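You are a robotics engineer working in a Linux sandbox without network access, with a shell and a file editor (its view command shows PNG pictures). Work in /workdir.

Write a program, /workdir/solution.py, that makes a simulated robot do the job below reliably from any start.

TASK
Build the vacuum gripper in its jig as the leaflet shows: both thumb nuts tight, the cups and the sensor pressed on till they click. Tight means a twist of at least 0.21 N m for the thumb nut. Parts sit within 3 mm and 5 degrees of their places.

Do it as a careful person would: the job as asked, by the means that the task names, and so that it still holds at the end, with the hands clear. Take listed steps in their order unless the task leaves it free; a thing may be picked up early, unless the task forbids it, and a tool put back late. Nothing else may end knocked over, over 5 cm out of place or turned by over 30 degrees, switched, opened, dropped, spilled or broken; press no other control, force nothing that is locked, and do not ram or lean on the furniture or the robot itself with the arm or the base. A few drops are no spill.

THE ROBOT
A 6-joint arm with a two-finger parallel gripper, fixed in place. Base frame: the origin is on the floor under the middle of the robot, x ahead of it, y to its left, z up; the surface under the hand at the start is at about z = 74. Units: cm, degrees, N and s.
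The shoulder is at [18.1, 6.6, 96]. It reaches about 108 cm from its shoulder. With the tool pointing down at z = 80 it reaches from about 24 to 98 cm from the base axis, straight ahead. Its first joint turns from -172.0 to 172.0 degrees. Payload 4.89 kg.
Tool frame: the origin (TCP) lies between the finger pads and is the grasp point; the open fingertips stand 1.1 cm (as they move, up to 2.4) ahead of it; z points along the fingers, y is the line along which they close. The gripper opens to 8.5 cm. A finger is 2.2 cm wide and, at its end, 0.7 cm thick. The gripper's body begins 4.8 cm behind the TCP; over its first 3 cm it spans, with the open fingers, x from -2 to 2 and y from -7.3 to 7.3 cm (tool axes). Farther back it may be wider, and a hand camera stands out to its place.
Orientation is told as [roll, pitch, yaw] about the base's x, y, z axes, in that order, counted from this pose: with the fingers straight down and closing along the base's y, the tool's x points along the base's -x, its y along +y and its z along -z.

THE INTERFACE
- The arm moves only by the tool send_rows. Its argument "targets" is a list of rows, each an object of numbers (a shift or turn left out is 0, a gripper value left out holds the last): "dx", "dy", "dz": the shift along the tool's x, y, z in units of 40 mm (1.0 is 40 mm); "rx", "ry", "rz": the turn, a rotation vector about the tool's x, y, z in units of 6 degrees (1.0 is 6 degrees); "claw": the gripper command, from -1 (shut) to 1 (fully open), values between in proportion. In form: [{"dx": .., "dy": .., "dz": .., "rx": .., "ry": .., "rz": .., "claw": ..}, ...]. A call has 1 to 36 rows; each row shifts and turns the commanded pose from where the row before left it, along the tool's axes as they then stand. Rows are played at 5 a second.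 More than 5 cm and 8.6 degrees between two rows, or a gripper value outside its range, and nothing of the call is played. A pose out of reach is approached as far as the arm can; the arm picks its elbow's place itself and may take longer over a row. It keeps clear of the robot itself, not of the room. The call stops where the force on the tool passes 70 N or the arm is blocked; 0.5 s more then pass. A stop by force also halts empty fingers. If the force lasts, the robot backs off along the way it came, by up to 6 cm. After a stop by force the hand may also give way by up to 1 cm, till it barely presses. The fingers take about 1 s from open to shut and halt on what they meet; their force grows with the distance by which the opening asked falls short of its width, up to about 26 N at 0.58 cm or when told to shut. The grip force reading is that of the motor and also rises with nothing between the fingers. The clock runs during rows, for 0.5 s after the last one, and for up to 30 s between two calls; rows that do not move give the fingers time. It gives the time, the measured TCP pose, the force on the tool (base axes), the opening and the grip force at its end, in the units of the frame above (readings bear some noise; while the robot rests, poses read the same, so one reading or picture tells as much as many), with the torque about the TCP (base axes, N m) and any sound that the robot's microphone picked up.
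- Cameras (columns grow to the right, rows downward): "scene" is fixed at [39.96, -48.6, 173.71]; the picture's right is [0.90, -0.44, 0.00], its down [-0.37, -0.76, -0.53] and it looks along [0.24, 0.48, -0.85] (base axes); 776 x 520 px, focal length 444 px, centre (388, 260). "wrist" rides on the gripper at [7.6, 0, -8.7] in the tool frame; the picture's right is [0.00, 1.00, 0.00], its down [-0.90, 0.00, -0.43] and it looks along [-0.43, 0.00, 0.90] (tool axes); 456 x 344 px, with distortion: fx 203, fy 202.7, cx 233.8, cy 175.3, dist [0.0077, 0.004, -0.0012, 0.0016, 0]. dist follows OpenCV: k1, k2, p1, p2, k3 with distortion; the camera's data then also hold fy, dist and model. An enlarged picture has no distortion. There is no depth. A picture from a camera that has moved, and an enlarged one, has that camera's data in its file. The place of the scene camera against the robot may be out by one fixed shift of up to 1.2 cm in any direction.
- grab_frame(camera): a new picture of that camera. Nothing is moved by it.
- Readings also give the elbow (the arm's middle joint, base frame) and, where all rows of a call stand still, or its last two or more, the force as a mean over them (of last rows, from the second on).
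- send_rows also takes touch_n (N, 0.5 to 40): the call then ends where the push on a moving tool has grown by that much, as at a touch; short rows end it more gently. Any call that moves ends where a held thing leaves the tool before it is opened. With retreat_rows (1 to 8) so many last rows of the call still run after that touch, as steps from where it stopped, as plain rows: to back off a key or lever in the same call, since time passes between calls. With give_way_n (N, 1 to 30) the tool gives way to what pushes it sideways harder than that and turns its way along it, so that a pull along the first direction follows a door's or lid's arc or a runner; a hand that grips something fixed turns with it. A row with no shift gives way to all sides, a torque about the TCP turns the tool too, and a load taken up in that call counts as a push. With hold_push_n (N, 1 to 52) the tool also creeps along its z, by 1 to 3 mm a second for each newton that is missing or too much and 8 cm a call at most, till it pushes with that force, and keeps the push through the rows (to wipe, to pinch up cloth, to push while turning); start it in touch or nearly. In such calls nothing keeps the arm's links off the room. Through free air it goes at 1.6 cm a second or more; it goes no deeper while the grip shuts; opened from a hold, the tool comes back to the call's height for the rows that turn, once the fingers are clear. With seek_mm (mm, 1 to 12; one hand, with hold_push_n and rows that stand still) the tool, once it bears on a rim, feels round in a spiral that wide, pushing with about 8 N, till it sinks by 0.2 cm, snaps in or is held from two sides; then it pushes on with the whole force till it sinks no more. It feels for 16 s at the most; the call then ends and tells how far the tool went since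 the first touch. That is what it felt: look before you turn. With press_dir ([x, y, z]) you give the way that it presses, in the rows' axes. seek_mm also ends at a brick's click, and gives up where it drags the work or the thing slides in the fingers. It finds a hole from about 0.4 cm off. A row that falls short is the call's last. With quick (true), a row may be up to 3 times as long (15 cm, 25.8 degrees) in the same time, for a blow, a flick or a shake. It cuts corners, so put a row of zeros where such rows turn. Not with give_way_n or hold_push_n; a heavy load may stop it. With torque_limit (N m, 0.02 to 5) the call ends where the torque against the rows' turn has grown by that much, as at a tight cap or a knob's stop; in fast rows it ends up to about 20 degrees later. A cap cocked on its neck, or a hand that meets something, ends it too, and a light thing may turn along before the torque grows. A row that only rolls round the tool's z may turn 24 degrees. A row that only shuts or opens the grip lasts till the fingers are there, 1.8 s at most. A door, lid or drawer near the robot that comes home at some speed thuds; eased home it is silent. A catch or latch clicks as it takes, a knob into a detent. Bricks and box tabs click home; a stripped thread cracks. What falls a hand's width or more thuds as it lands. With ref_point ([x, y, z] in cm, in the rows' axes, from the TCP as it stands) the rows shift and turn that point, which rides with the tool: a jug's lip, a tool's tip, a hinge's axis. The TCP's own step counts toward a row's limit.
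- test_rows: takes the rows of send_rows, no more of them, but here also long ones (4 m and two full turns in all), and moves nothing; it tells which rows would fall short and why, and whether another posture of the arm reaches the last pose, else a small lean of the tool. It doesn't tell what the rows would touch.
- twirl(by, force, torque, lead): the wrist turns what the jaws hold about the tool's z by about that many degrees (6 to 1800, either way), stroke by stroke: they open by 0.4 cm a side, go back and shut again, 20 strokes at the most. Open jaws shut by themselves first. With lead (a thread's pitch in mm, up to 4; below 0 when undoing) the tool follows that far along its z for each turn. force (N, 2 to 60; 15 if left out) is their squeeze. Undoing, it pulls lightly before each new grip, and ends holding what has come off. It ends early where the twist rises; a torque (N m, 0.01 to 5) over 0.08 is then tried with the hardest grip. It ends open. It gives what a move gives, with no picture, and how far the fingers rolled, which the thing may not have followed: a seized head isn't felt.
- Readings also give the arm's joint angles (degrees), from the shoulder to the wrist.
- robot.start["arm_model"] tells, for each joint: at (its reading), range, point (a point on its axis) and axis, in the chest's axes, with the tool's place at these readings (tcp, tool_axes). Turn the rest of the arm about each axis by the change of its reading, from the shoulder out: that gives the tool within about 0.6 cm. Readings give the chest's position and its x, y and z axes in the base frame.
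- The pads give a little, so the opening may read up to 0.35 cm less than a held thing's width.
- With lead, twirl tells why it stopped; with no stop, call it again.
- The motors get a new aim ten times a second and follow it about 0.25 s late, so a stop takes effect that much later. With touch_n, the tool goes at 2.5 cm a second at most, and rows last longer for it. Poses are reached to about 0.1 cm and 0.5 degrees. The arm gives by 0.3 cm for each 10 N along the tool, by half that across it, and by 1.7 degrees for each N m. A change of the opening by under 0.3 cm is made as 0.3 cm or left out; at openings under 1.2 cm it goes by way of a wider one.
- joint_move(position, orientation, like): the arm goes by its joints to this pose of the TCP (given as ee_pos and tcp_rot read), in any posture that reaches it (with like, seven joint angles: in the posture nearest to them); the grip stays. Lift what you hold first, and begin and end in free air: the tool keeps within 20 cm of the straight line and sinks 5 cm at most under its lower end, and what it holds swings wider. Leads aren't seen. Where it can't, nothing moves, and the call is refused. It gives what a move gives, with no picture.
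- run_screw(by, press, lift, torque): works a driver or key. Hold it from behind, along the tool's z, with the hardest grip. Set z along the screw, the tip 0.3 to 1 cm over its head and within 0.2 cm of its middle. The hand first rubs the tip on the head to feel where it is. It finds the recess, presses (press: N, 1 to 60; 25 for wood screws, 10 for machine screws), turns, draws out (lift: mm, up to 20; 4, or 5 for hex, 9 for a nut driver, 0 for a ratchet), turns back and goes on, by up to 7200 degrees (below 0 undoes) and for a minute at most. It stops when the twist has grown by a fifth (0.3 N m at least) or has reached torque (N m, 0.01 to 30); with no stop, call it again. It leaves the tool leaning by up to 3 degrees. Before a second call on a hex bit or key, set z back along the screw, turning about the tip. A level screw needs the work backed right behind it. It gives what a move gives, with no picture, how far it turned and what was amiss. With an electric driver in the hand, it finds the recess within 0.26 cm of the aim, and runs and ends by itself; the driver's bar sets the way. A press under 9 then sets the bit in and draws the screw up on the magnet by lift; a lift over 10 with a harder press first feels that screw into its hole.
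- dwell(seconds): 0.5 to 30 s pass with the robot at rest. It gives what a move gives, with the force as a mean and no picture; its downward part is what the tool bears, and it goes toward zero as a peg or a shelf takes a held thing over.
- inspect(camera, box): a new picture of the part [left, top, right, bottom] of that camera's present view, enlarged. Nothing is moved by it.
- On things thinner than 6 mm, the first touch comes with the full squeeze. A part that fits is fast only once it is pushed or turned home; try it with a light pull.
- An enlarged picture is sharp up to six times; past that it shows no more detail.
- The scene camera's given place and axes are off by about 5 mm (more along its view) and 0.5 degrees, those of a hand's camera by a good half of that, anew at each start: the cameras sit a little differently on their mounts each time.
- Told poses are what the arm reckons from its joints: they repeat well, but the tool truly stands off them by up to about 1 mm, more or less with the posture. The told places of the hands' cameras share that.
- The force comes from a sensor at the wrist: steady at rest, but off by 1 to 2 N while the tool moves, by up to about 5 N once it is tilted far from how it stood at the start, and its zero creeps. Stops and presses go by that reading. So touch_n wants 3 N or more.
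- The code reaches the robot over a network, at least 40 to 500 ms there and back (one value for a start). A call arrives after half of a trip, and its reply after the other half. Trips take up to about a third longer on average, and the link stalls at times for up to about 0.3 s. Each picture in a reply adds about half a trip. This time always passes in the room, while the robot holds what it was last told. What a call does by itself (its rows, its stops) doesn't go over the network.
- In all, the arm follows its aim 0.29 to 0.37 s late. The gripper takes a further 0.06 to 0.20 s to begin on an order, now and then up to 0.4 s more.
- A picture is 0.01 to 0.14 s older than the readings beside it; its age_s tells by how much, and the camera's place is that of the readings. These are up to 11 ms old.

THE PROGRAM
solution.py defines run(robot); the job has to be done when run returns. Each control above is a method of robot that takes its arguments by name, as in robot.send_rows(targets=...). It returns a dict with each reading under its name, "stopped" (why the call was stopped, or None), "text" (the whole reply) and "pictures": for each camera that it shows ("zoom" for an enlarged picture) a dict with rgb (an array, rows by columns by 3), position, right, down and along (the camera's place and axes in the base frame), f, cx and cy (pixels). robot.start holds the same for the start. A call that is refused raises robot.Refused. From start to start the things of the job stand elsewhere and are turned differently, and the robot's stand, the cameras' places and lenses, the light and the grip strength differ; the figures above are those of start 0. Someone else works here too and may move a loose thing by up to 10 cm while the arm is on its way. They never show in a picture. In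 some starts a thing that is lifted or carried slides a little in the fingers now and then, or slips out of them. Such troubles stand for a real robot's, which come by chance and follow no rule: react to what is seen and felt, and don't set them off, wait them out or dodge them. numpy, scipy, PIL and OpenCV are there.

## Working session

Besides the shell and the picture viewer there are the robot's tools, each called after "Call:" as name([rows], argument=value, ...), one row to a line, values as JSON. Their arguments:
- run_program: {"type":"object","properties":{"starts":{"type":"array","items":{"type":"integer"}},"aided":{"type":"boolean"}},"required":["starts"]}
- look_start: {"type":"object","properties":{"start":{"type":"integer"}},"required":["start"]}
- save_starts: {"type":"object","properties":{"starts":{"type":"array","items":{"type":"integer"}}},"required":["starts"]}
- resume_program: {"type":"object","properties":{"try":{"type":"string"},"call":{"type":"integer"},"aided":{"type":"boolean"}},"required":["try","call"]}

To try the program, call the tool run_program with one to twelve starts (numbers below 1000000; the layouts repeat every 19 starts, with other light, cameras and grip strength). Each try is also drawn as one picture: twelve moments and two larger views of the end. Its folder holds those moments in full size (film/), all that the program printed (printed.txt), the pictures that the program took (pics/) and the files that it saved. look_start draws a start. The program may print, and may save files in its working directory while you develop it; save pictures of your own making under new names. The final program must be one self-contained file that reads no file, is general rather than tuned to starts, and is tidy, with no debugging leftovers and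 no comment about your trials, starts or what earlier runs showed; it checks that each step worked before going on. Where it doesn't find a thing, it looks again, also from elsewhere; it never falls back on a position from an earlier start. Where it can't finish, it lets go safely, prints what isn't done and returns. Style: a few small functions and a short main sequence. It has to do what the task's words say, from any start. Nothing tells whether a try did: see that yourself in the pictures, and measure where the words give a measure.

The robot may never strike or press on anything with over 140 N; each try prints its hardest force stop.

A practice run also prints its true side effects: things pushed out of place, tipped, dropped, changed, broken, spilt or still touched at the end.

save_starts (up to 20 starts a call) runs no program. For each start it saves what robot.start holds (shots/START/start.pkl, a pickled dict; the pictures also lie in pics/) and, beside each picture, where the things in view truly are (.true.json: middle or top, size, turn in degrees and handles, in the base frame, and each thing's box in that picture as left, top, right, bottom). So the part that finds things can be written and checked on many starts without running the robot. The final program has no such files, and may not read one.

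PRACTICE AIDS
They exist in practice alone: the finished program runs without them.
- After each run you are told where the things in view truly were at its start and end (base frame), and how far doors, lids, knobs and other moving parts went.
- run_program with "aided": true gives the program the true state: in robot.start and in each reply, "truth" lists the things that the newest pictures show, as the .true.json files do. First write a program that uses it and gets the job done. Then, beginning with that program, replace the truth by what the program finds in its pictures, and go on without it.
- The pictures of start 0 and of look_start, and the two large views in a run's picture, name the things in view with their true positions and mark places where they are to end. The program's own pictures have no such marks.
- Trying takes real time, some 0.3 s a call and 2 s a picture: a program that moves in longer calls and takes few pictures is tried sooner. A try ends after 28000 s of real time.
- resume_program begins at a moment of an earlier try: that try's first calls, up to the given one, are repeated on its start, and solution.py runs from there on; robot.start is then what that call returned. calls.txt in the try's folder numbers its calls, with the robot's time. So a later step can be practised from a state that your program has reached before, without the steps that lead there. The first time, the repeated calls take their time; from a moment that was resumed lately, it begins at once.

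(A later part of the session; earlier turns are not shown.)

```bash
cd /workdir && cat dev/p6_task.py; cat dev/dbg.py
```

```text
# ---------------------------------------------------------------- the job

PRESS, TWIST = 26, .3  # N on a cup or the sensor; N m on a nut
PITCH, THREAD = 1.25, .8  # the studs' pitch in mm; how far above its seat a nut takes the thread
WHOLE_THREAD = 2120  # a nut that has turned by more than this has run all the way down
PRESSED_ON = 'cup', 'sensor'


def wanted(table, kind):
    """The best seen loose parts of the kind, and whether they are as many as are still needed."""
    needed = sum(step.kind == kind for step in STEPS[table.done:])
    parts = sorted((part for part in table.loose if part.kind == kind), key=lambda part: -part.merit)[:needed]
    return parts, len(parts) == needed


def check_doubtful(table):
    for part in sorted(table.loose, key=lambda part: part.merit)[:6]:
        if part in table.loose and (part.merit < 1.6 or part not in wanted(table, part.kind)[0]):
            table.examine(part)


def easiest(table, parts):
    """The part to take first and the hand's yaw for it; one that has fallen onto the work comes before the others."""
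    grasps = {part: grasp for part in parts if (grasp := table.plan_grasp(part))}
    if not grasps:
        return parts[0], 0
    part = max(grasps, key=lambda part: grasps[part].score + 3 * (part.middle[2] > table.level + 3))
    return part, lean_and_yaw(grasps[part].pose)[3]


def find(table, kind):
    """A loose part of the kind and a close picture of it; searches first while any such part is amiss."""
    searches = [lambda: check_doubtful(table), lambda: table.survey(7, 34), table.scan_jig,
                lambda: table.survey(-7, 42), lambda: table.survey(0, 28)]
    misses = 0
    for _ in range(20):
        parts, complete = wanted(table, kind)
        if searches and (not complete or misses > 1):
            searches.pop(0)()
            misses = 0
        elif parts:
            part, view = table.examine(*easiest(table, parts))
            if part:
                return part, view
            misses += 1
    raise Defeat(f'no {kind} is to be found')


def make_room(table, part):
    """Moves aside a loose neighbour that keeps the fingers from a part, or else rakes the part out."""
    for other in sorted(table.loose, key=lambda other: clearance(part, [other], 8)):
        if other is not part and clearance(part, [other], 8) < 5 and table.plan_grasp(other):
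            other, view = table.examine(other)
            if other and (grasp := table.size_up(other, view)):
                table.take(other, grasp)
                table.put_down()
            return
    if not is_round(part.kind):
        raise Setback(f'there is no room to take the {part.kind}')
    table.rake_out(part)


def fetch(table, kind):
    """Ends with a part of the kind in a grip that it can be built in with."""
    for _ in range(6):
        part, view = find(table, kind)
        if table.is_leaning(part):
            table.lay_flat(part)
        elif grasp := table.size_up(part, view):
            table.take(part, grasp)
            if grasp.final:
                return
            table.put_down()
        else:
            make_room(table, part)
    raise Setback(f'the {kind} cannot be got into a good grip')


def line_up(table, step):
    """Holds the load just over its place, after a look at both."""
    arm, load = table.arm, table.arm.load
    over = table.seat(step) @ shift(z=step.entry + 2)
    if is_round(load.kind):
        load.pose = load.pose @ turn(z=-heading(DOWN @ load.pose))
    flips = [load.pose @ turn(z=angle) for angle in (0, 180)]
    load.pose = min(flips, key=lambda pose: abs(lean_and_yaw(over @ inv(pose))[3] - lean_and_yaw(arm.pose)[3] - 10))
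    table.carry(over @ inv(load.pose))
    view = arm.look(np.vstack([arm.held.corners, arm.held.corners - [0, 0, 2.5]]), .5)
    if table.follow_slide(view) < .35 or tilt(DOWN @ load.pose) > 8:
        raise Setback(f'the {load.kind} has slid in the fingers')
    table.sight_stack(view, table.done, .06, arm.held)
    arm.settle(table.seat(step) @ shift(z=step.entry + .35) @ inv(load.pose))


def height(table, step):
    """How far the load is above its seat."""
    return (inv(table.seat(step)) @ table.arm.held.pose)[2, 3]


def lower(table, step):
    """Lowers the load as far as the fingers can go with it, feeling for the hole where it meets a rim."""
    arm = table.arm
    overhang = finger_tip(arm.opening) - arm.load.pose[2, 3]
    end = THREAD if step.kind == 'nut' else (overhang + .3) * (overhang > -.05)
    for _ in range(3):
        arm.rise(end - .15 - height(table, step), step=.3, touch_n=7)
        stuck = height(table, step)
        if stuck > end + .22:
            arm.play([{}] * 3, hold_push_n=9)
        if height(table, step) > max(end + .7, stuck - .3):
            arm.play([{}] * 4, hold_push_n=10, seek_mm=3)
        arm.relax()
        if height(table, step) < end + .7:
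            return
        if height(table, step) > stuck - .15:
            break
    raise Setback(f'the {step.kind} does not go in')


def push_till_click(arm, force=PRESS, **options):
    arm.sounds.clear()
    arm.play([{}] * 8, hold_push_n=force, **options)
    arm.relax()
    return any('snap' in sound or 'click' in sound for sound in arm.sounds)


def press_home(table, step):
    """Presses the load on till it clicks, and lets go."""
    arm = table.arm
    arm.rise(.2 - height(table, step), step=.3, touch_n=5)
    on_rim = height(table, step) > step.entry - .12
    load, arm.load = arm.load, None
    if not (on_rim and push_till_click(arm, seek_mm=2) or push_till_click(arm)):
        arm.load = load
        table.follow_slide(arm.look(arm.held.corners, 1), -1)
        if height(table, step) < step.entry + .15:
            arm.release()
        raise Setback(f'the {step.kind} did not click')
    arm.release()


def hand_over(table, point, opening):
    """The upright hand's pose, its fingers across the jig, with its fingertips at the point."""
    return tips_at(point, turn(z=side_yaw(table.arm.pose) + heading(table.stack) - 90) @ DOWN, opening)


def press_top(table, part, force):
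    """Presses with shut fingers on a part that sits loosely on its place; True if it clicks."""
    arm, top = table.arm, hand_over(table, apply(part.pose, [0, 0, part.shape.size[2]]), 0)
    table.travel(shift(z=1) @ top, .1)
    arm.settle(shift(z=.5) @ top)
    clicked = push_till_click(arm, force)
    arm.rise(3, step=1.5)
    return clicked


def screw_down(table, nut):
    """Turns a nut that sits on its stud till the twist stops it; returns by how much."""
    arm, grip = table.arm, hand_over(table, apply(nut.pose, [0, 0, GRIPS['nut'].tips]), 2.8)
    if arm.pose[2, 3] > grip[2, 3] + 1:
        table.travel(shift(z=2.5) @ grip, 4)
    arm.settle(grip)
    turned = 0
    for _ in range(6):
        reply = arm.read(arm.robot.twirl(by=1800, force=20, torque=TWIST, lead=PITCH))
        turned += reply.get('fingers rolled', 0)
        if 'torque asked for' in reply['text']:
            arm.read(arm.robot.twirl(by=90, force=20, torque=TWIST + .08, lead=PITCH))
            arm.rise(4, step=1.5)
            return turned
    raise Setback('the nut does not get tight')


def look_at_seat(table, step, yaw):
    """A close picture of the step's place, by which the stack's pose is brought up to date."""
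    table.face(apply(table.seat(step), [0, 0, 1]), 17 + SHAPES[step.kind].size[2], yaw, 26)
    view = table.arm.look(Thing(step.kind, table.seat(step)).corners, 3 if is_round(step.kind) else 1)
    table.sight_stack(view, table.done + 1, .15)
    return view


def is_home(table, step, part):
    return bool(part) and abs((inv(table.seat(step)) @ part.pose)[2, 3]) < .35 and tilt(part.pose) < 3


def seen_at_seat(table, step, expected=False):
    """The step's part as it is seen on or over its seat, or None. One picture does if it shows it home as expected."""
    views, lifts = [], shifts([0, 0, 1], np.arange(.4, step.entry + .4, .4))
    for yaw in np.array([1, -1]) * side_yaw(table.arm.pose):
        views.append(look_at_seat(table, step, yaw))
        part = Thing(step.kind, table.seat(step))
        share = fit_again(views, part, lifts, [.1, .1, .3, .5, .5, .3], table.fixed, .25)
        if min(shows_paint(view, part, table.fixed) for view in views) < .4:
            share = 0
        if expected and share > .7 and is_home(table, step, part):
            break
    if share and not is_round(step.kind):
        share += fit_propped(views, part, table.level, table.fixed)
    return part if share > (.45 if expected and not is_round(step.kind) else .65) else None


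def tighten(table, step, nut):
    """Screws a nut home. The twist may rise early, so short of the whole thread a new grip has to confirm it."""
    for _ in range(4):
        turned = screw_down(table, nut)
        nut = seen_at_seat(table, step, turned > WHOLE_THREAD) or nut
        if turned > WHOLE_THREAD or turned < 30 and is_home(table, step, nut):
            return
    raise Setback('the nut is tight before it is down')


def build_in(table, step):
    """Brings the load home and lets go."""
    arm = table.arm
    line_up(table, step)
    if step.kind in PRESSED_ON:
        press_home(table, step)
    else:
        lower(table, step)
        foot = np.r_[arm.held.pose[:2, 3], table.seat(step)[2, 3] + THREAD]
        arm.release()
        if step.kind == 'nut':
            return tighten(table, step, Thing('nut', shift(*foot)))
    arm.rise(4, step=1.5)
    if not is_home(table, step, seen_at_seat(table, step, True)) and step.kind not in PRESSED_ON:
        raise Setback(f'the {step.kind} is not home')


def finish_in_place(table, step):
    """Fastens the step's part if it has come to rest on its place; True if it is home. Else it counts as loose."""
    part = seen_at_seat(table, step)
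    if not part:
        return False
    table.loose = [other for other in table.loose if part.distance(other.middle) > 0]
    if step.kind == 'nut':
        tighten(table, step, part)
        return True
    for force in (PRESS, PRESS + 6) if step.kind in PRESSED_ON else ():
        if part and press_top(table, part, force):
            return True
        part = seen_at_seat(table, step)
    if part and not is_home(table, step, part):
        part.merit = 2
        table.loose = merge(table.loose, [part])
    return is_home(table, step, part)


def recover(table):
    """Gets the hand into free air, empty, and takes a new look at what was under it."""
    arm = table.arm
    spot = np.r_[arm.pose[:2, 3], table.level]
    if not arm.load and .3 < arm.opening < 5:
        arm.release()
    if arm.pose[2, 3] < table.level + 16:
        table.back_off(5)
    arm.move(raised(arm.pose, max(arm.pose[2, 3] + 1, table.level + 16)), step=1.5)
    if arm.load:
        table.follow_slide(arm.look(arm.held.corners, 1))
        table.put_down()
    else:
        table.scan(spot)


def do(table, step):
    for attempt in range(14):
        try:
            if attempt:
                recover(table)
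                if finish_in_place(table, step):
                    return
            fetch(table, step.kind)
            return build_in(table, step)
        except Setback as setback:
            print(f'Trying again: {setback}.')
    raise Defeat(f'the {step.kind} could not be built in')


def square_up(table):
    """Brings the gripper back in line by an outer cup if it has been pushed askew; the jig leaves it some play."""
    arm = table.arm
    for _ in range(3):
        table.sight_whole()
        askew = {cup: (inv(table.jig.pose) @ table.seat(cup))[1, 3] for cup in (STEPS[-5], STEPS[-2])}
        cup = max(askew, key=lambda cup: abs(askew[cup]))
        if abs(askew[cup]) < .15:
            return
        look_at_seat(table, cup, side_yaw(arm.pose))
        push = -askew[cup] - np.copysign(.17, askew[cup])  # cup and stem give a little before the rest follows
        grip = hand_over(table, apply(table.seat(cup), [0, push, GRIPS['cup'].tips]), 2.8)
        table.travel(shift(z=2.5) @ grip, 4.6)
        arm.settle(grip)
        arm.grip(2.5)
        arm.release()
        arm.rise(4, step=1.5)


def withdraw(table):
    """Puts down what is still held and takes the hand clear."""
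    arm = table.arm
    with contextlib.suppress(Setback):
        if arm.load:
            recover(table)
    with contextlib.suppress(Setback):
        if arm.load:
            arm.rise(table.level - arm.held.corners[:, 2].min(), step=.4, touch_n=4)
            arm.release()
    with contextlib.suppress(Setback):
        arm.move(raised(arm.pose, table.level + 30))


def run(robot):
    table = Table(Arm(robot))
    try:
        table.locate_jig()
        table.calibrate(table.survey())
        for step in STEPS:
            do(table, step)
            table.done += 1
        square_up(table)
        print('The gripper is built.')
    except (Setback, Defeat, robot.Refused) as trouble:
        print(f'Stopped: {trouble}. Not built in:', ', '.join(step.kind for step in STEPS[table.done:]))
    withdraw(table)


# ======== DEV ONLY
import time,os,pickle,traceback,warnings;warnings.simplefilter('ignore')
np.set_printoptions(precision=2,suppress=True,linewidth=200)
LOG=open('log.txt','w');NP=[0];DEPTH=[0];T0=time.time();ARM=[None]
def log(*a): print(' '*DEPTH[0]+' '.join(map(str,a)),file=LOG,flush=True)
def ps(T): return '(%.2f %.2f %.2f|%.1f %.1f %.1f)'%(*T[:3,3],*Rotation.from_matrix(T[:3,:3]).as_euler('xyz',degrees=True))
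def sh(x):
    if isinstance(x,Thing): return '%s%s m%.2f'%(x.kind,ps(x.pose),x.merit)
    if isinstance(x,Grasp): return 'G%s o%.1f %s s%.2f'%(ps(x.pose@DOWN),x.opening,x.final,x.score)
    if isinstance(x,Step): return '%s@%s'%(x.kind,x.x)
    if isinstance(x,np.ndarray): return ps(x) if x.shape==(4,4) else str(x) if x.size<7 else ''
    if isinstance(x,(list,tuple)): return ' '.join(sh(y) for y in x)
    if isinstance(x,float): return '%.2f'%x
    return str(x) if isinstance(x,(str,int,bool,np.bool_,type(None))) else ''
def draw(view,things,tag):
    im=cv2.resize(((view.image[:,:,::-1].clip(0,255)/255.)**.8*255).astype(np.uint8),None,fx=1.5,fy=1.5,interpolation=cv2.INTER_CUBIC)
    for k,(t,o) in enumerate(things):
        U=view.outline(t,o)[1]
        for u in U: cv2.circle(im,tuple(np.round(((u+.5)*1.5-.5)*8).astype(int).tolist()),8,[(0,0,255),(255,0,255),(0,255,255)][k%3],-1,cv2.LINE_AA,3)
        if len(things)>1 and len(U): cv2.putText(im,'%s %.2f'%(t.kind,t.merit),tuple((U.min(0)*1.5).astype(int).tolist()),0,.45,(0,255,255))
    NP[0]+=1;cv2.imwrite('d%03d_%s.jpg'%(NP[0],tag),im);return 'd%03d'%NP[0]
def trace(owner,name,quiet=False):
    f=getattr(owner,name) if owner else globals()[name]
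    def g(*a,**k):
        if not quiet: log('>',name,sh(a),'t%.0f r%.0f'%(ARM[0].time,time.time()-T0))
        DEPTH[0]+=1
        try: r=f(*a,**k)
        except Exception as e:
            DEPTH[0]-=1
            if not getattr(e,'seen',0): log('!!',name,repr(e));e.seen=1
            raise
        DEPTH[0]-=1
        if r is not None: log('<',name,sh(r))
        return r
    setattr(owner,name,g) if owner else globals().__setitem__(name,g)
SKIP=('time','ee_pos','tcp_rot','contact_force','wrist_torque','width','gripper_force','joint angles','elbow','chest position','chest axes','mean force')
_read=Arm.read;NC=[-1]
def read(self,o):
    ARM[0]=self;self.time=o['time'];r=_read(self,o);NC[0]+=1
    ex=[l.replace('the force on the tool changed by as much as was asked','TOUCH').split('; the commanded')[0] for l in o['text'].split('\n') if l and l.split(':')[0] not in SKIP and not l.startswith('joints allow')]
    log('.',NC[0],ps(self.pose@DOWN),'F%s w%.2f t%.1f'%(self.force,self.opening,o['time']),ex or '');return r
Arm.read=read
_pic=Arm.picture
def picture(self,*a): NC[0]+=1;return _pic(self,*a)
Arm.picture=picture
def wrapfit(name):
    f=globals()[name]
    def g(views,thing,*a,**k):
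        old=thing.pose;r=f(views,thing,*a,**k)
        import sys
        who=sys._getframe(1).f_code.co_name
        if who not in('identify','<lambda>','find_jig','fit_again'):
            a=a[name=='fit_again':];others=a[1] if len(a)>1 else ();axes=a[3] if len(a)>3 else np.eye(4)
            d=inv(axes)[:3,:3]@(thing.middle-apply(old,thing.shape.middle));q=inv(axes)[:3,:3]@rotvec(thing.pose@inv(old))
            log('fit',who,thing.kind,'%.2f'%r,'d',d,q.round(1),ps(thing.pose),draw(views[-1],[(thing,others)],who+'_'+thing.kind))
        return r
    globals()[name]=g
wrapfit('fit');wrapfit('fit_again')
QUIET=[0]
_upd=Table.update
def update(self,view):
    old=list(self.loose);_upd(self,view);new=[p for p in self.loose if p not in old]
    log('update',draw(view,[(p,[]) for p in new],'update'),'+',sh(new),'-',sh([p for p in old if p not in self.loose and not any(q.kind==p.kind and norm(q.middle-p.middle)<.6 for q in new)]))
Table.update=update
for n in('survey','calibrate','examine','size_up','rake_out','take','put_down','scan_jig','lay_flat'): trace(Table,n)
for n in('plan_grasp','plan_rest'): trace(Table,n,True)
for n in('do','line_up','lower','press_home','screw_down','seen_at_seat','finish_in_place','press_top','square_up','recover'): trace(None,n)
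trace(None,'height',True);trace(None,'shows_paint',True);trace(None,'is_upside_down',True);trace(None,'make_room')
_cal=Table.calibrate
def calibrate(self,s):
    _cal(self,s);log('corr',ps(self.arm.correction),'jig',ps(self.jig.pose),'leaflet',ps(self.fixtures[-1].pose));[log(sh(p)) for p in self.loose]
Table.calibrate=calibrate
_do=do
def do(table,step):
    pickle.dump(dict(call=NC[0],corr=table.arm.correction,mount=table.arm.mount,level=table.level,stack=table.stack,done=table.done,**{k:[(t.kind,t.pose,t.merit) for t in getattr(table,k)] for k in('fixtures','loose')}),open('state%02d.pkl'%table.done,'wb'))
    return _do(table,step)
_sw=Table.sight_whole
def sight_whole(self):
    _sw(self);t='cups x %s jig %s'%(np.array([self.seat(c)[0,3] for c in(STEPS[-5],STEPS[-2])]),np.array([apply(self.jig.pose,[x,0,0])[0] for x in(-12,12)]));log(t);print(t)
Table.sight_whole=sight_whole
```

```bash
cd /workdir && mkdir -p bak/v7 && cp dev/p*.py bak/v7/
```

```text
(no output)
```

Call:
run_program(starts=[133,134,135,136,137,138,139,140,141,142,143,144])

```text
start 133: the program ran to its end; ended at 1232 s after 513 calls; force stops 0; side effects: none; picture: runs/034_start133/film.png
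truly, at the start (base frame, cm): arm flange middle [83.0, 53.0, 78.5], turned -57.0 degrees; flat gasket middle [67.8, 38.2, 75.2], turned -91.0 degrees; vacuum manifold middle [50.3, 39.9, 75.3], turned 9.0 degrees; gripper beam middle [82.1, 23.8, 74.6], turned -76.0 degrees; keeper strip middle [86.1, -20.0, 75.0], turned -96.0 degrees; ejector cartridge middle [55.8, -23.6, 75.6], turned -86.0 degrees; filter cartridge middle [78.6, -30.4, 75.6], turned 50.0 degrees; ejector cartridge middle [71.3, -43.2, 75.6], turned -24.0 degrees; cup stem middle [58.5, -17.7, 76.2], turned 134.0 degrees; cup stem middle [49.9, -3.9, 76.2], turned 125.0 degrees; cup stem middle [58.9, -2.5, 76.2], turned 120.0 degrees; cup stem middle [64.5, -16.4, 76.2], turned 166.0 degrees; thumb nut middle [61.1, 29.5, 74.7], turned 34.0 degrees; thumb nut middle [94.9, 30.2, 74.7], turned -153.0 degrees; suction cup middle [57.4, 6.9, 75.2], turned -80.0 degrees; suction cup middle [54.6, -9.7, 75.2], turned 81.0 degrees
truly, at the end (base frame, cm): arm flange middle [72.0, 1.9, 79.5], turned -90.0 degrees; flat gasket middle [72.0, 1.9, 77.6], turned -90.0 degrees; vacuum manifold middle [72.0, 2.0, 79.0], turned 90.0 degrees; gripper beam middle [72.1, 1.9, 80.9], turned -90.0 degrees; keeper strip middle [72.0, 1.9, 81.8], turned -90.0 degrees; cup stem middle [72.1, -10.1, 82.8], turned -136.0 degrees; cup stem middle [72.1, -6.3, 82.8], turned -145.0 degrees; cup stem middle [72.0, 10.2, 82.8], turned -149.0 degrees; cup stem middle [72.0, 13.9, 82.8], turned 91.0 degrees; thumb nut middle [72.0, -1.5, 82.8], turned 82.0 degrees; thumb nut middle [72.0, 5.3, 82.8], turned -115.0 degrees; suction cup middle [72.0, 10.2, 85.4], turned 11.0 degrees; suction cup middle [72.1, -10.1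, 85.4], turned 172.0 degrees; suction cup middle [72.0, 13.9, 85.4], turned -72.0 degrees; suction cup middle [72.1, -6.3, 85.4], turned -166.0 degrees; part sensor middle [72.0, 1.9, 83.2], turned -162.0 degrees
Trying again: the manifold is not where it was.
Trying again: the manifold slipped.
cups x [72.05 71.93] jig [71.94 71.93]
The gripper is built.

start 134: the program ran to its end; ended at 1218 s after 454 calls; force stops 0; side effects: none; picture: runs/034_start134/film.png
truly, at the start (base frame, cm): arm flange middle [49.3, -2.0, 78.5], turned 131.0 degrees; flat gasket middle [67.9, 37.9, 75.2], turned -89.0 degrees; vacuum manifold middle [64.3, 24.1, 75.3], turned -4.0 degrees; gripper beam middle [82.2, 21.3, 74.6], turned -93.0 degrees; keeper strip middle [83.0, -18.5, 75.3], turned -90.0 degrees; ejector cartridge middle [41.6, -10.1, 75.6], turned -5.0 degrees; filter cartridge middle [78.5, -17.1, 75.6], turned 96.0 degrees; ejector cartridge middle [68.3, -27.5, 75.9], turned -40.0 degrees; cup stem middle [54.0, -12.5, 76.2], turned 124.0 degrees; cup stem middle [75.9, -46.2, 76.2], turned -77.0 degrees; cup stem middle [60.7, 9.9, 76.2], turned -168.0 degrees; cup stem middle [56.2, -16.6, 76.2], turned -116.0 degrees; thumb nut middle [74.3, 28.5, 74.7], turned 155.0 degrees; thumb nut middle [73.4, 47.2, 74.7], turned -3.0 degrees; suction cup middle [51.0, -25.5, 75.2], turned 112.0 degrees; suction cup middle [63.3, -27.3, 75.2], turned -103.0 degrees
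truly, at the end (base frame, cm): arm flange middle [72.0, 2.0, 79.5], turned 90.0 degrees; flat gasket middle [72.0, 2.0, 77.6], turned -90.0 degrees; vacuum manifold middle [71.9, 2.1, 79.0], turned 90.0 degrees; gripper beam middle [72.0, 2.0, 80.9], turned -90.0 degrees; keeper strip middle [72.0, 2.0, 81.8], turned -90.0 degrees; cup stem middle [72.1, 14.0, 82.8], turned -146.0 degrees; cup stem middle [72.0, -6.2, 82.8], turned 13.0 degrees; cup stem middle [72.0, -10.0, 82.8], turned -79.0 degrees; cup stem middle [72.1, 10.2, 82.8], turned 169.0 degrees; thumb nut middle [72.0, -1.4, 82.8], turned -151.0 degrees; thumb nut middle [72.0, 5.4, 82.8], turned 47.0 degrees; suction cup middle [72.0, -6.2, 85.4], turned -158.0 degrees; suction cup middle [72.1, 10.2, 85.4], turned -13.0 degrees; suction cup middle [72.0, -10.0, 85.4], turned 17.0 degrees; suction cup middle [72.1, 14.0, 85.4], turned 31.0 degrees; part sensor middle [72.0, 2.0, 83.2], turned 14.0 degrees
cups x [71.9  72.17] jig [71.92 71.93]
cups x [71.93 72.06] jig [71.96 71.98]
The gripper is built.

start 135: the program ran to its end; ended at 1124 s after 488 calls; force stops 0; side effects: none; picture: runs/034_start135/film.png
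truly, at the start (base frame, cm): arm flange middle [53.0, -1.4, 78.5], turned 167.0 degrees; flat gasket middle [63.0, 18.5, 75.2], turned -90.0 degrees; vacuum manifold middle [67.6, 4.8, 75.3], turned -41.0 degrees; gripper beam middle [79.4, 8.9, 74.6], turned 92.0 degrees; keeper strip middle [80.0, -38.4, 75.3], turned -87.0 degrees; ejector cartridge middle [57.9, -34.8, 75.6], turned 23.0 degrees; filter cartridge middle [73.4, -27.0, 75.6], turned 135.0 degrees; ejector cartridge middle [46.7, -36.8, 75.6], turned -47.0 degrees; cup stem middle [46.5, -41.3, 76.2], turned -68.0 degrees; cup stem middle [59.3, -65.2, 76.2], turned -88.0 degrees; cup stem middle [82.5, -20.3, 76.2], turned -45.0 degrees; cup stem middle [45.6, -20.1, 76.2], turned 37.0 degrees; thumb nut middle [82.4, 29.3, 74.7], turned -57.0 degrees; thumb nut middle [67.9, 29.3, 74.7], turned 140.0 degrees; suction cup middle [74.4, -62.6, 75.2], turned 35.0 degrees; suction cup middle [57.5, -12.2, 75.2], turned -63.0 degrees
truly, at the end (base frame, cm): arm flange middle [67.0, -18.0, 79.5], turned 90.0 degrees; flat gasket middle [67.0, -18.0, 77.6], turned -91.0 degrees; vacuum manifold middle [67.0, -18.0, 79.0], turned -91.0 degrees; gripper beam middle [67.0, -18.0, 80.9], turned 89.0 degrees; keeper strip middle [67.0, -18.1, 81.8], turned -91.0 degrees; cup stem middle [66.9, -30.1, 82.8], turned 21.0 degrees; cup stem middle [67.2, -6.1, 82.8], turned 2.0 degrees; cup stem middle [66.9, -26.2, 82.8], turned 44.0 degrees; cup stem middle [67.1, -9.9, 82.8], turned 126.0 degrees; thumb nut middle [67.0, -14.6, 82.8], turned -17.0 degrees; thumb nut middle [67.0, -21.4, 82.8], turned -171.0 degrees; suction cup middle [67.2, -6.1, 85.4], turned -147.0 degrees; suction cup middle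 [67.1, -9.9, 85.4], turned 26.0 degrees; suction cup middle [66.9, -30.1, 85.4], turned 122.0 degrees; suction cup middle [66.9, -26.2, 85.4], turned 78.0 degrees; part sensor middle [67.0, -18.1, 83.2], turned -38.0 degrees
Trying again: the stem slipped.
Trying again: the cup has slid in the fingers.
cups x [66.94 67.1 ] jig [67.06 66.98]
The gripper is built.

start 136: the program ran to its end; ended at 1085 s after 438 calls; force stops 0; side effects: none; picture: runs/034_start136/film.png
truly, at the start (base frame, cm): arm flange middle [77.7, 42.8, 78.5], turned 19.0 degrees; flat gasket middle [68.0, 28.5, 75.2], turned -90.0 degrees; vacuum manifold middle [44.7, 11.3, 75.3], turned -110.0 degrees; gripper beam middle [91.9, 21.4, 74.6], turned -106.0 degrees; keeper strip middle [83.6, -28.2, 75.3], turned -81.0 degrees; ejector cartridge middle [52.9, -9.1, 75.6], turned -90.0 degrees; filter cartridge middle [61.8, -45.6, 75.6], turned 84.0 degrees; ejector cartridge middle [55.6, -35.1, 75.6], turned -120.0 degrees; cup stem middle [73.9, -55.6, 76.2], turned 96.0 degrees; cup stem middle [57.7, -47.5, 76.2], turned 133.0 degrees; cup stem middle [72.1, -41.6, 76.2], turned -80.0 degrees; cup stem middle [57.0, -30.0, 76.2], turned -18.0 degrees; thumb nut middle [62.4, 0.5, 74.7], turned -110.0 degrees; thumb nut middle [52.7, 1.7, 74.7], turned -126.0 degrees; suction cup middle [44.5, -33.7, 75.2], turned -70.0 degrees; suction cup middle [60.1, -17.9, 75.2], turned -24.0 degrees
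truly, at the end (base frame, cm): arm flange middle [72.0, -8.0, 79.5], turned 90.0 degrees; flat gasket middle [72.0, -8.1, 77.6], turned -91.0 degrees; vacuum manifold middle [72.0, -8.1, 79.0], turned -91.0 degrees; gripper beam middle [72.0, -8.0, 80.9], turned -90.0 degrees; keeper strip middle [72.0, -8.0, 81.8], turned -90.0 degrees; cup stem middle [72.0, -16.2, 82.8], turned -174.0 degrees; cup stem middle [72.1, 0.2, 82.8], turned -137.0 degrees; cup stem middle [72.1, 4.0, 82.8], turned 10.0 degrees; cup stem middle [72.0, -20.0, 82.8], turned 72.0 degrees; thumb nut middle [72.0, -4.6, 82.8], turned -72.0 degrees; thumb nut middle [72.0, -11.4, 82.8], turned -80.0 degrees; suction cup middle [72.1, 0.2, 85.4], turned 20.0 degrees; suction cup middle [72.0, -16.2, 85.4], turned 66.0 degrees; suction cup middle [72.1, 4.0, 85.4], turned 99.0 degrees; suction cup middle [72.0, -20.0, 85.4], turned -76.0 degrees; part sensor middle [72.0, -8.0, 83.2], turned -103.0 degrees
cups x [71.94 72.09] jig [72.   72.02]
The gripper is built.

start 137: the program ran to its end; ended at 1104 s after 447 calls; force stops 0; side effects: none; picture: runs/034_start137/film.png
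truly, at the start (base frame, cm): arm flange middle [63.8, 5.2, 78.5], turned 8.0 degrees; flat gasket middle [73.2, 48.3, 75.2], turned -93.0 degrees; vacuum manifold middle [51.5, 10.6, 75.3], turned -78.0 degrees; gripper beam middle [86.4, 37.5, 74.6], turned -175.0 degrees; keeper strip middle [89.8, -9.7, 75.3], turned -89.0 degrees; ejector cartridge middle [61.0, -26.7, 75.6], turned -106.0 degrees; filter cartridge middle [85.5, -1.5, 75.6], turned 70.0 degrees; ejector cartridge middle [85.5, 22.6, 75.6], turned -141.0 degrees; cup stem middle [91.7, 7.5, 76.2], turned -163.0 degrees; cup stem middle [67.1, -8.0, 76.2], turned 168.0 degrees; cup stem middle [58.0, -8.6, 76.2], turned -4.0 degrees; cup stem middle [59.8, -20.8, 76.2], turned 105.0 degrees; thumb nut middle [82.6, 49.5, 74.7], turned -171.0 degrees; thumb nut middle [62.6, 39.2, 74.7], turned 34.0 degrees; suction cup middle [65.6, -24.8, 75.2], turned -71.0 degrees; suction cup middle [53.4, -0.4, 75.2], turned -2.0 degrees
truly, at the end (base frame, cm): arm flange middle [77.0, 12.0, 79.5], turned 90.0 degrees; flat gasket middle [77.0, 12.0, 77.6], turned -90.0 degrees; vacuum manifold middle [77.1, 12.0, 79.0], turned -91.0 degrees; gripper beam middle [77.0, 12.0, 80.9], turned -90.0 degrees; keeper strip middle [77.0, 11.9, 81.8], turned -91.0 degrees; cup stem middle [77.1, 23.9, 82.8], turned -94.0 degrees; cup stem middle [77.0, 3.8, 82.8], turned -102.0 degrees; cup stem middle [77.0, 0.0, 82.8], turned 85.0 degrees; cup stem middle [77.1, 20.1, 82.8], turned -166.0 degrees; thumb nut middle [77.0, 8.6, 82.8], turned -119.0 degrees; thumb nut middle [77.0, 15.4, 82.8], turned 80.0 degrees; suction cup middle [77.0, 3.8, 85.4], turned 19.0 degrees; suction cup middle [77.0, 0.0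, 85.4], turned 87.0 degrees; suction cup middle [77.1, 20.1, 85.4], turned -71.0 degrees; suction cup middle [77.1, 23.9, 85.4], turned 126.0 degrees; part sensor middle [77.0, 11.9, 83.2], turned 147.0 degrees
Trying again: the manifold is not where it was.
cups x [76.91 77.15] jig [76.93 77.04]
The gripper is built.

start 138: the program ran to its end; ended at 1056 s after 454 calls; force stops 0; side effects: none; picture: runs/034_start138/film.png
truly, at the start (base frame, cm): arm flange middle [83.9, 52.2, 78.5], turned 127.0 degrees; flat gasket middle [72.9, 48.1, 75.2], turned -85.0 degrees; vacuum manifold middle [89.2, 41.5, 75.3], turned 171.0 degrees; gripper beam middle [88.9, 20.6, 74.6], turned -83.0 degrees; keeper strip middle [88.0, -8.5, 75.3], turned -90.0 degrees; ejector cartridge middle [99.0, -14.1, 75.6], turned -32.0 degrees; filter cartridge middle [63.7, 14.7, 75.6], turned -76.0 degrees; ejector cartridge middle [70.5, -5.0, 75.6], turned -16.0 degrees; cup stem middle [76.9, -22.2, 76.2], turned -21.0 degrees; cup stem middle [92.9, -15.4, 76.2], turned 10.0 degrees; cup stem middle [77.1, -13.5, 76.2], turned -51.0 degrees; cup stem middle [53.2, -3.8, 76.2], turned 37.0 degrees; thumb nut middle [66.6, 20.9, 74.7], turned -161.0 degrees; thumb nut middle [58.8, 31.2, 74.7], turned -28.0 degrees; suction cup middle [64.1, 2.4, 75.2], turned 43.0 degrees; suction cup middle [50.5, -17.2, 75.2], turned 107.0 degrees
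truly, at the end (base frame, cm): arm flange middle [77.0, 12.0, 79.5], turned 90.0 degrees; flat gasket middle [77.0, 12.0, 77.6], turned -90.0 degrees; vacuum manifold middle [77.0, 12.0, 79.0], turned -89.0 degrees; gripper beam middle [77.0, 11.9, 80.9], turned -90.0 degrees; keeper strip middle [76.9, 12.0, 81.8], turned -90.0 degrees; cup stem middle [77.0, 20.1, 82.8], turned 68.0 degrees; cup stem middle [77.0, 3.7, 82.8], turned 100.0 degrees; cup stem middle [77.0, 23.9, 82.8], turned 39.0 degrees; cup stem middle [76.9, -0.1, 82.8], turned 126.0 degrees; thumb nut middle [77.0, 15.4, 82.8], turned -115.0 degrees; thumb nut middle [77.0, 8.6, 82.8], turned 27.0 degrees; suction cup middle [77.0, 23.9, 85.4], turned 132.0 degrees; suction cup middle [77.0, 20.1, 85.4], turned -164.0 degrees; suction cup middle [77.0, 3.7, 85.4], turned -180.0 degrees; suction cup middle [76.9, -0.1, 85.4], turned 143.0 degrees; part sensor middle [76.9, 12.0, 83.2], turned 111.0 degrees
cups x [76.94 77.05] jig [77.04 77.02]
The gripper is built.

start 139: the program ran to its end; ended at 1255 s after 534 calls; force stops 0; side effects: none; picture: runs/034_start139/film.png
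truly, at the start (base frame, cm): arm flange middle [72.8, 8.6, 78.5], turned -119.0 degrees; flat gasket middle [78.0, 33.5, 75.2], turned -90.0 degrees; vacuum manifold middle [68.6, 20.8, 75.3], turned 145.0 degrees; gripper beam middle [89.5, 18.3, 74.6], turned -78.0 degrees; keeper strip middle [94.9, -23.8, 75.3], turned -96.0 degrees; ejector cartridge middle [69.2, -12.0, 75.6], turned 103.0 degrees; filter cartridge middle [64.5, -24.7, 75.6], turned 31.0 degrees; ejector cartridge middle [59.8, -21.2, 75.6], turned 25.0 degrees; cup stem middle [75.9, -28.9, 76.2], turned 15.0 degrees; cup stem middle [71.1, -20.2, 76.2], turned 166.0 degrees; cup stem middle [62.3, -13.4, 76.2], turned 154.0 degrees; cup stem middle [79.3, -43.6, 76.2], turned -162.0 degrees; thumb nut middle [81.0, 46.9, 74.7], turned 79.0 degrees; thumb nut middle [79.1, 22.7, 74.7], turned -45.0 degrees; suction cup middle [64.9, -6.3, 75.2], turned -135.0 degrees; suction cup middle [64.3, -0.7, 75.2], turned -78.0 degrees
truly, at the end (base frame, cm): arm flange middle [82.1, -3.0, 79.5], turned -90.0 degrees; vacuum manifold middle [82.0, -3.1, 79.0], turned 90.0 degrees; gripper beam middle [82.0, -3.1, 80.9], turned -90.0 degrees; keeper strip middle [82.0, -3.1, 81.8], turned -91.0 degrees; cup stem middle [82.1, 9.0, 82.8], turned 105.0 degrees; cup stem middle [82.0, -11.3, 82.8], turned -105.0 degrees; cup stem middle [82.1, 5.1, 82.8], turned -116.0 degrees; cup stem middle [82.0, -15.1, 82.8], turned -73.0 degrees; thumb nut middle [82.1, 0.4, 82.8], turned 128.0 degrees; thumb nut middle [82.1, -6.4, 82.8], turned 9.0 degrees; suction cup middle [82.0, -11.3, 85.4], turned 160.0 degrees; suction cup middle [82.1, 5.1, 85.4], turned 12.0 degrees; suction cup middle [82.1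, 9.0, 85.4], turned 97.0 degrees; suction cup middle [82.0, -15.1, 85.4], turned 68.0 degrees; part sensor middle [82.0, -3.1, 83.2], turned 63.0 degrees; leaflet middle [110.0, 2.4, 87.3], turned -86.0 degrees
Trying again: the filter slipped.
Trying again: the filter is not where it was.
Trying again: the cup slipped.
cups x [81.84 82.15] jig [82.   82.01]
cups x [81.99 82.11] jig [82.01 82.  ]
The gripper is built.

start 140: the program ran to its end; ended at 1079 s after 465 calls; force stops 0; side effects: none; picture: runs/034_start140/film.png
truly, at the start (base frame, cm): arm flange middle [66.9, 18.9, 78.5], turned -103.0 degrees; flat gasket middle [68.0, 33.5, 75.2], turned -90.0 degrees; vacuum manifold middle [56.3, 6.1, 75.3], turned 168.0 degrees; gripper beam middle [88.1, 30.4, 74.6], turned 1.0 degrees; keeper strip middle [85.7, -25.2, 75.0], turned -94.0 degrees; ejector cartridge middle [69.7, -19.8, 74.8], turned 155.0 degrees; filter cartridge middle [64.9, -39.4, 75.6], turned 104.0 degrees; ejector cartridge middle [62.7, -31.6, 75.6], turned 85.0 degrees; cup stem middle [85.3, 11.3, 76.2], turned 40.0 degrees; cup stem middle [80.7, -11.8, 76.2], turned 0.0 degrees; cup stem middle [60.3, -4.2, 76.2], turned -14.0 degrees; cup stem middle [87.5, 5.3, 76.2], turned -136.0 degrees; thumb nut middle [85.0, 38.0, 74.7], turned -26.0 degrees; thumb nut middle [61.3, 40.9, 74.7], turned -136.0 degrees; suction cup middle [56.0, -17.9, 75.2], turned 168.0 degrees; suction cup middle [58.4, -8.0, 75.2], turned 180.0 degrees
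truly, at the end (base frame, cm): arm flange middle [72.0, -3.0, 79.5], turned -90.0 degrees; flat gasket middle [72.1, -3.1, 77.6], turned -90.0 degrees; vacuum manifold middle [72.1, -3.1, 79.0], turned 90.0 degrees; gripper beam middle [72.0, -3.1, 80.9], turned 91.0 degrees; keeper strip middle [72.0, -3.1, 81.8], turned -90.0 degrees; cup stem middle [72.1, -11.3, 82.8], turned 129.0 degrees; cup stem middle [72.2, -15.1, 82.8], turned 89.0 degrees; cup stem middle [71.9, 8.9, 82.8], turned 42.0 degrees; cup stem middle [71.9, 5.1, 82.8], turned -46.0 degrees; thumb nut middle [72.0, 0.4, 82.8], turned 19.0 degrees; thumb nut middle [72.0, -6.4, 82.8], turned -88.0 degrees; suction cup middle [72.1, -11.3, 85.4], turned -102.0 degrees; suction cup middle [72.2, -15.1, 85.4], turned -90.0 degrees; suction cup middle [71.9, 5.1, 85.4], turned -91.0 degrees; suction cup middle [71.9, 8.9, 85.4], turned -153.0 degrees; part sensor middle [72.0, -3.1, 83.2], turned 84.0 degrees
cups x [72.1  71.96] jig [71.97 72.08]
The gripper is built.

start 141: the program ran to its end; ended at 1365 s after 485 calls; force stops 0; side effects: none; picture: runs/034_start141/film.png
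truly, at the start (base frame, cm): arm flange middle [59.7, 17.5, 78.5], turned 34.0 degrees; flat gasket middle [67.6, 29.3, 75.2], turned -90.0 degrees; vacuum manifold middle [58.3, -11.1, 75.3], turned 95.0 degrees; gripper beam middle [85.4, 7.3, 74.6], turned 86.0 degrees; keeper strip middle [84.1, -28.6, 75.3], turned -93.0 degrees; ejector cartridge middle [49.7, -41.8, 75.6], turned -38.0 degrees; filter cartridge middle [57.7, -21.6, 75.6], turned -67.0 degrees; ejector cartridge middle [52.4, -15.1, 75.6], turned 21.0 degrees; cup stem middle [50.1, -3.5, 76.2], turned -71.0 degrees; cup stem middle [84.4, -11.4, 76.2], turned 18.0 degrees; cup stem middle [49.2, -20.5, 76.2], turned -86.0 degrees; cup stem middle [55.2, -37.2, 76.2], turned 46.0 degrees; thumb nut middle [60.5, 8.6, 74.7], turned 94.0 degrees; thumb nut middle [94.3, 32.1, 74.7], turned 79.0 degrees; suction cup middle [73.4, -53.0, 75.2], turned -11.0 degrees; suction cup middle [72.1, -48.1, 75.2], turned 179.0 degrees
truly, at the end (base frame, cm): arm flange middle [72.0, -8.0, 79.5], turned 90.0 degrees; flat gasket middle [72.0, -8.0, 77.6], turned -90.0 degrees; vacuum manifold middle [72.0, -8.0, 79.0], turned 90.0 degrees; gripper beam middle [72.1, -8.0, 80.9], turned 90.0 degrees; keeper strip middle [72.0, -8.0, 81.8], turned -90.0 degrees; cup stem middle [72.1, -16.2, 82.8], turned 19.0 degrees; cup stem middle [72.0, 4.0, 82.8], turned 68.0 degrees; cup stem middle [72.1, -20.0, 82.8], turned 5.0 degrees; cup stem middle [72.1, 0.2, 82.8], turned 136.0 degrees; thumb nut middle [72.0, -11.4, 82.8], turned 143.0 degrees; thumb nut middle [72.0, -4.6, 82.8], turned 122.0 degrees; suction cup middle [72.1, -20.0, 85.4], turned -66.0 degrees; suction cup middle [72.1, -16.2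, 85.4], turned -91.0 degrees; suction cup middle [72.1, 0.2, 85.4], turned -134.0 degrees; suction cup middle [72.0, 4.0, 85.4], turned 119.0 degrees; part sensor middle [72.0, -8.0, 83.2], turned -37.0 degrees
cups x [72.21 71.88] jig [71.99 72.07]
cups x [72.07 71.92] jig [71.95 72.07]
cups x [72.05 72.06] jig [71.93 72.1 ]
The gripper is built.

start 142: the program ran to its end; ended at 1184 s after 443 calls; force stops 0; side effects: none; picture: runs/034_start142/film.png
truly, at the start (base frame, cm): arm flange middle [58.1, 2.6, 78.5], turned -39.0 degrees; flat gasket middle [68.1, 28.0, 75.2], turned -87.0 degrees; vacuum manifold middle [87.7, 34.1, 75.3], turned 145.0 degrees; gripper beam middle [79.0, 8.1, 74.6], turned -59.0 degrees; keeper strip middle [83.8, -28.7, 75.3], turned -91.0 degrees; ejector cartridge middle [61.2, -19.6, 75.6], turned -154.0 degrees; filter cartridge middle [62.4, -27.2, 75.6], turned -23.0 degrees; ejector cartridge middle [59.7, -42.2, 75.6], turned 57.0 degrees; cup stem middle [56.1, -28.3, 76.2], turned -112.0 degrees; cup stem middle [93.2, -38.8, 76.2], turned -111.0 degrees; cup stem middle [56.1, -12.1, 76.2], turned -46.0 degrees; cup stem middle [53.9, -18.7, 76.2], turned 109.0 degrees; thumb nut middle [62.8, 16.8, 74.7], turned 72.0 degrees; thumb nut middle [56.4, 22.8, 74.7], turned 141.0 degrees; suction cup middle [62.5, -10.2, 75.2], turned -44.0 degrees; suction cup middle [70.1, -53.8, 75.2], turned -45.0 degrees
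truly, at the end (base frame, cm): arm flange middle [72.0, -8.0, 79.5], turned -90.0 degrees; flat gasket middle [72.0, -8.1, 77.6], turned -90.0 degrees; vacuum manifold middle [72.1, -8.1, 79.0], turned 90.0 degrees; gripper beam middle [72.0, -8.0, 80.9], turned -90.0 degrees; keeper strip middle [72.0, -8.1, 81.8], turned -90.0 degrees; cup stem middle [72.0, -20.1, 82.8], turned -21.0 degrees; cup stem middle [72.1, 3.9, 82.8], turned -21.0 degrees; cup stem middle [72.0, -16.3, 82.8], turned 44.0 degrees; cup stem middle [72.1, 0.1, 82.8], turned -161.0 degrees; thumb nut middle [72.0, -11.4, 82.8], turned 118.0 degrees; thumb nut middle [72.0, -4.6, 82.8], turned -175.0 degrees; suction cup middle [72.0, -20.1, 85.4], turned 46.0 degrees; suction cup middle [72.1, 0.1, 85.4], turned 44.0 degrees; suction cup middle [72.1, 3.9, 85.4], turned -113.0 degrees; suction cup middle [72.0, -16.3, 85.4], turned -167.0 degrees; part sensor middle [72.0, -8.1, 83.2], turned 96.0 degrees
cups x [72.   72.04] jig [71.96 71.97]
The gripper is built.

start 143: the program ran to its end; ended at 22 s after 12 calls; force stops 0; side effects: none; picture: runs/034_start143/film.png
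truly, at the start (base frame, cm): arm flange middle [62.8, 31.8, 78.5], turned 67.0 degrees; flat gasket middle [73.0, 38.5, 75.2], turned -90.0 degrees; vacuum manifold middle [61.2, 17.5, 75.3], turned 131.0 degrees; gripper beam middle [88.3, 25.3, 74.6], turned -73.0 degrees; keeper strip middle [88.0, -20.6, 75.3], turned -91.0 degrees; ejector cartridge middle [75.8, -22.3, 75.6], turned -165.0 degrees; filter cartridge middle [56.4, -10.2, 75.6], turned -176.0 degrees; ejector cartridge middle [77.8, -15.7, 75.6], turned -142.0 degrees; cup stem middle [69.3, -15.0, 76.2], turned 154.0 degrees; cup stem middle [88.4, 0.9, 76.2], turned 70.0 degrees; cup stem middle [70.3, -7.6, 76.2], turned 36.0 degrees; cup stem middle [74.1, -40.8, 76.2], turned -176.0 degrees; thumb nut middle [86.7, 7.8, 74.7], turned 31.0 degrees; thumb nut middle [70.1, 48.5, 74.7], turned -84.0 degrees; suction cup middle [58.9, 5.8, 75.2], turned 177.0 degrees; suction cup middle [56.5, -20.0, 75.2], turned -142.0 degrees
truly, at the end (base frame, cm): arm flange middle [62.8, 31.8, 78.5], turned 67.0 degrees; flat gasket middle [73.0, 38.5, 75.2], turned -90.0 degrees; vacuum manifold middle [61.2, 17.5, 75.3], turned 131.0 degrees; gripper beam middle [88.3, 25.3, 74.6], turned -73.0 degrees; keeper strip middle [88.0, -20.6, 75.3], turned -91.0 degrees; ejector cartridge middle [75.8, -22.3, 75.6], turned -165.0 degrees; filter cartridge middle [56.4, -10.2, 75.6], turned -176.0 degrees; ejector cartridge middle [77.8, -15.7, 75.6], turned -142.0 degrees; cup stem middle [69.3, -15.0, 76.2], turned 154.0 degrees; cup stem middle [88.4, 0.9, 76.2], turned 70.0 degrees; cup stem middle [70.3, -7.6, 76.2], turned 36.0 degrees; cup stem middle [74.1, -40.8, 76.2], turned -176.0 degrees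; thumb nut middle [86.7, 7.8, 74.7], turned 31.0 degrees; thumb nut middle [70.1, 48.5, 74.7], turned -84.0 degrees; suction cup middle [58.9, 5.8, 75.2], turned 177.0 degrees; suction cup middle [56.5, -20.0, 75.2], turned -142.0 degrees
Stopped: the jig is not in sight. Not built in: flange, gasket, manifold, ejector, filter, ejector, beam, stem, stem, stem, stem, keeper, nut, nut, cup, cup, cup, cup, sensor

start 144: the program ran to its end; ended at 1331 s after 500 calls; force stops 0; side effects: none; picture: runs/034_start144/film.png
truly, at the start (base frame, cm): arm flange middle [77.4, 2.8, 78.5], turned -161.0 degrees; flat gasket middle [83.0, 43.5, 75.2], turned -90.0 degrees; vacuum manifold middle [72.1, 24.7, 75.3], turned -156.0 degrees; gripper beam middle [94.4, 34.2, 74.6], turned -70.0 degrees; keeper strip middle [98.0, -13.5, 75.3], turned -90.0 degrees; ejector cartridge middle [73.8, -26.9, 75.6], turned 121.0 degrees; filter cartridge middle [86.7, -33.2, 75.6], turned -50.0 degrees; ejector cartridge middle [65.2, -8.9, 75.6], turned 91.0 degrees; cup stem middle [72.5, -4.0, 76.2], turned 49.0 degrees; cup stem middle [62.0, -22.6, 76.2], turned -179.0 degrees; cup stem middle [88.2, -8.4, 76.2], turned -166.0 degrees; cup stem middle [71.0, -14.1, 76.2], turned 163.0 degrees; thumb nut middle [66.3, 4.3, 74.7], turned -82.0 degrees; thumb nut middle [70.3, 33.1, 74.7], turned 111.0 degrees; suction cup middle [59.1, -16.4, 75.2], turned 106.0 degrees; suction cup middle [63.7, 10.9, 75.2], turned -149.0 degrees
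truly, at the end (base frame, cm): arm flange middle [87.0, 7.0, 79.5], turned -90.0 degrees; flat gasket middle [87.1, 7.0, 77.6], turned -90.0 degrees; vacuum manifold middle [87.0, 7.0, 79.0], turned -90.0 degrees; gripper beam middle [87.0, 7.0, 80.9], turned -89.0 degrees; keeper strip middle [87.0, 7.1, 81.8], turned -90.0 degrees; cup stem middle [87.2, -5.0, 82.8], turned 144.0 degrees; cup stem middle [86.9, 15.2, 82.8], turned -89.0 degrees; cup stem middle [86.9, 19.0, 82.8], turned -165.0 degrees; cup stem middle [87.1, -1.2, 82.8], turned -104.0 degrees; thumb nut middle [87.0, 10.4, 82.8], turned -31.0 degrees; thumb nut middle [87.0, 3.6, 82.8], turned 165.0 degrees; suction cup middle [87.1, -1.2, 85.4], turned -163.0 degrees; suction cup middle [86.9, 19.0, 85.4], turned -58.0 degrees; suction cup middle [86.9, 15.2, 85.4], turned 153.0 degrees; suction cup middle [87.2, -5.0, 85.4], turned 94.0 degrees; part sensor middle [87.0, 7.1, 83.2], turned 21.0 degrees
cups x [87.48 86.58] jig [87.18 86.88]
cups x [87.41 86.74] jig [87.21 86.93]
cups x [87.32 86.73] jig [87.21 86.89]
The gripper is built.
```

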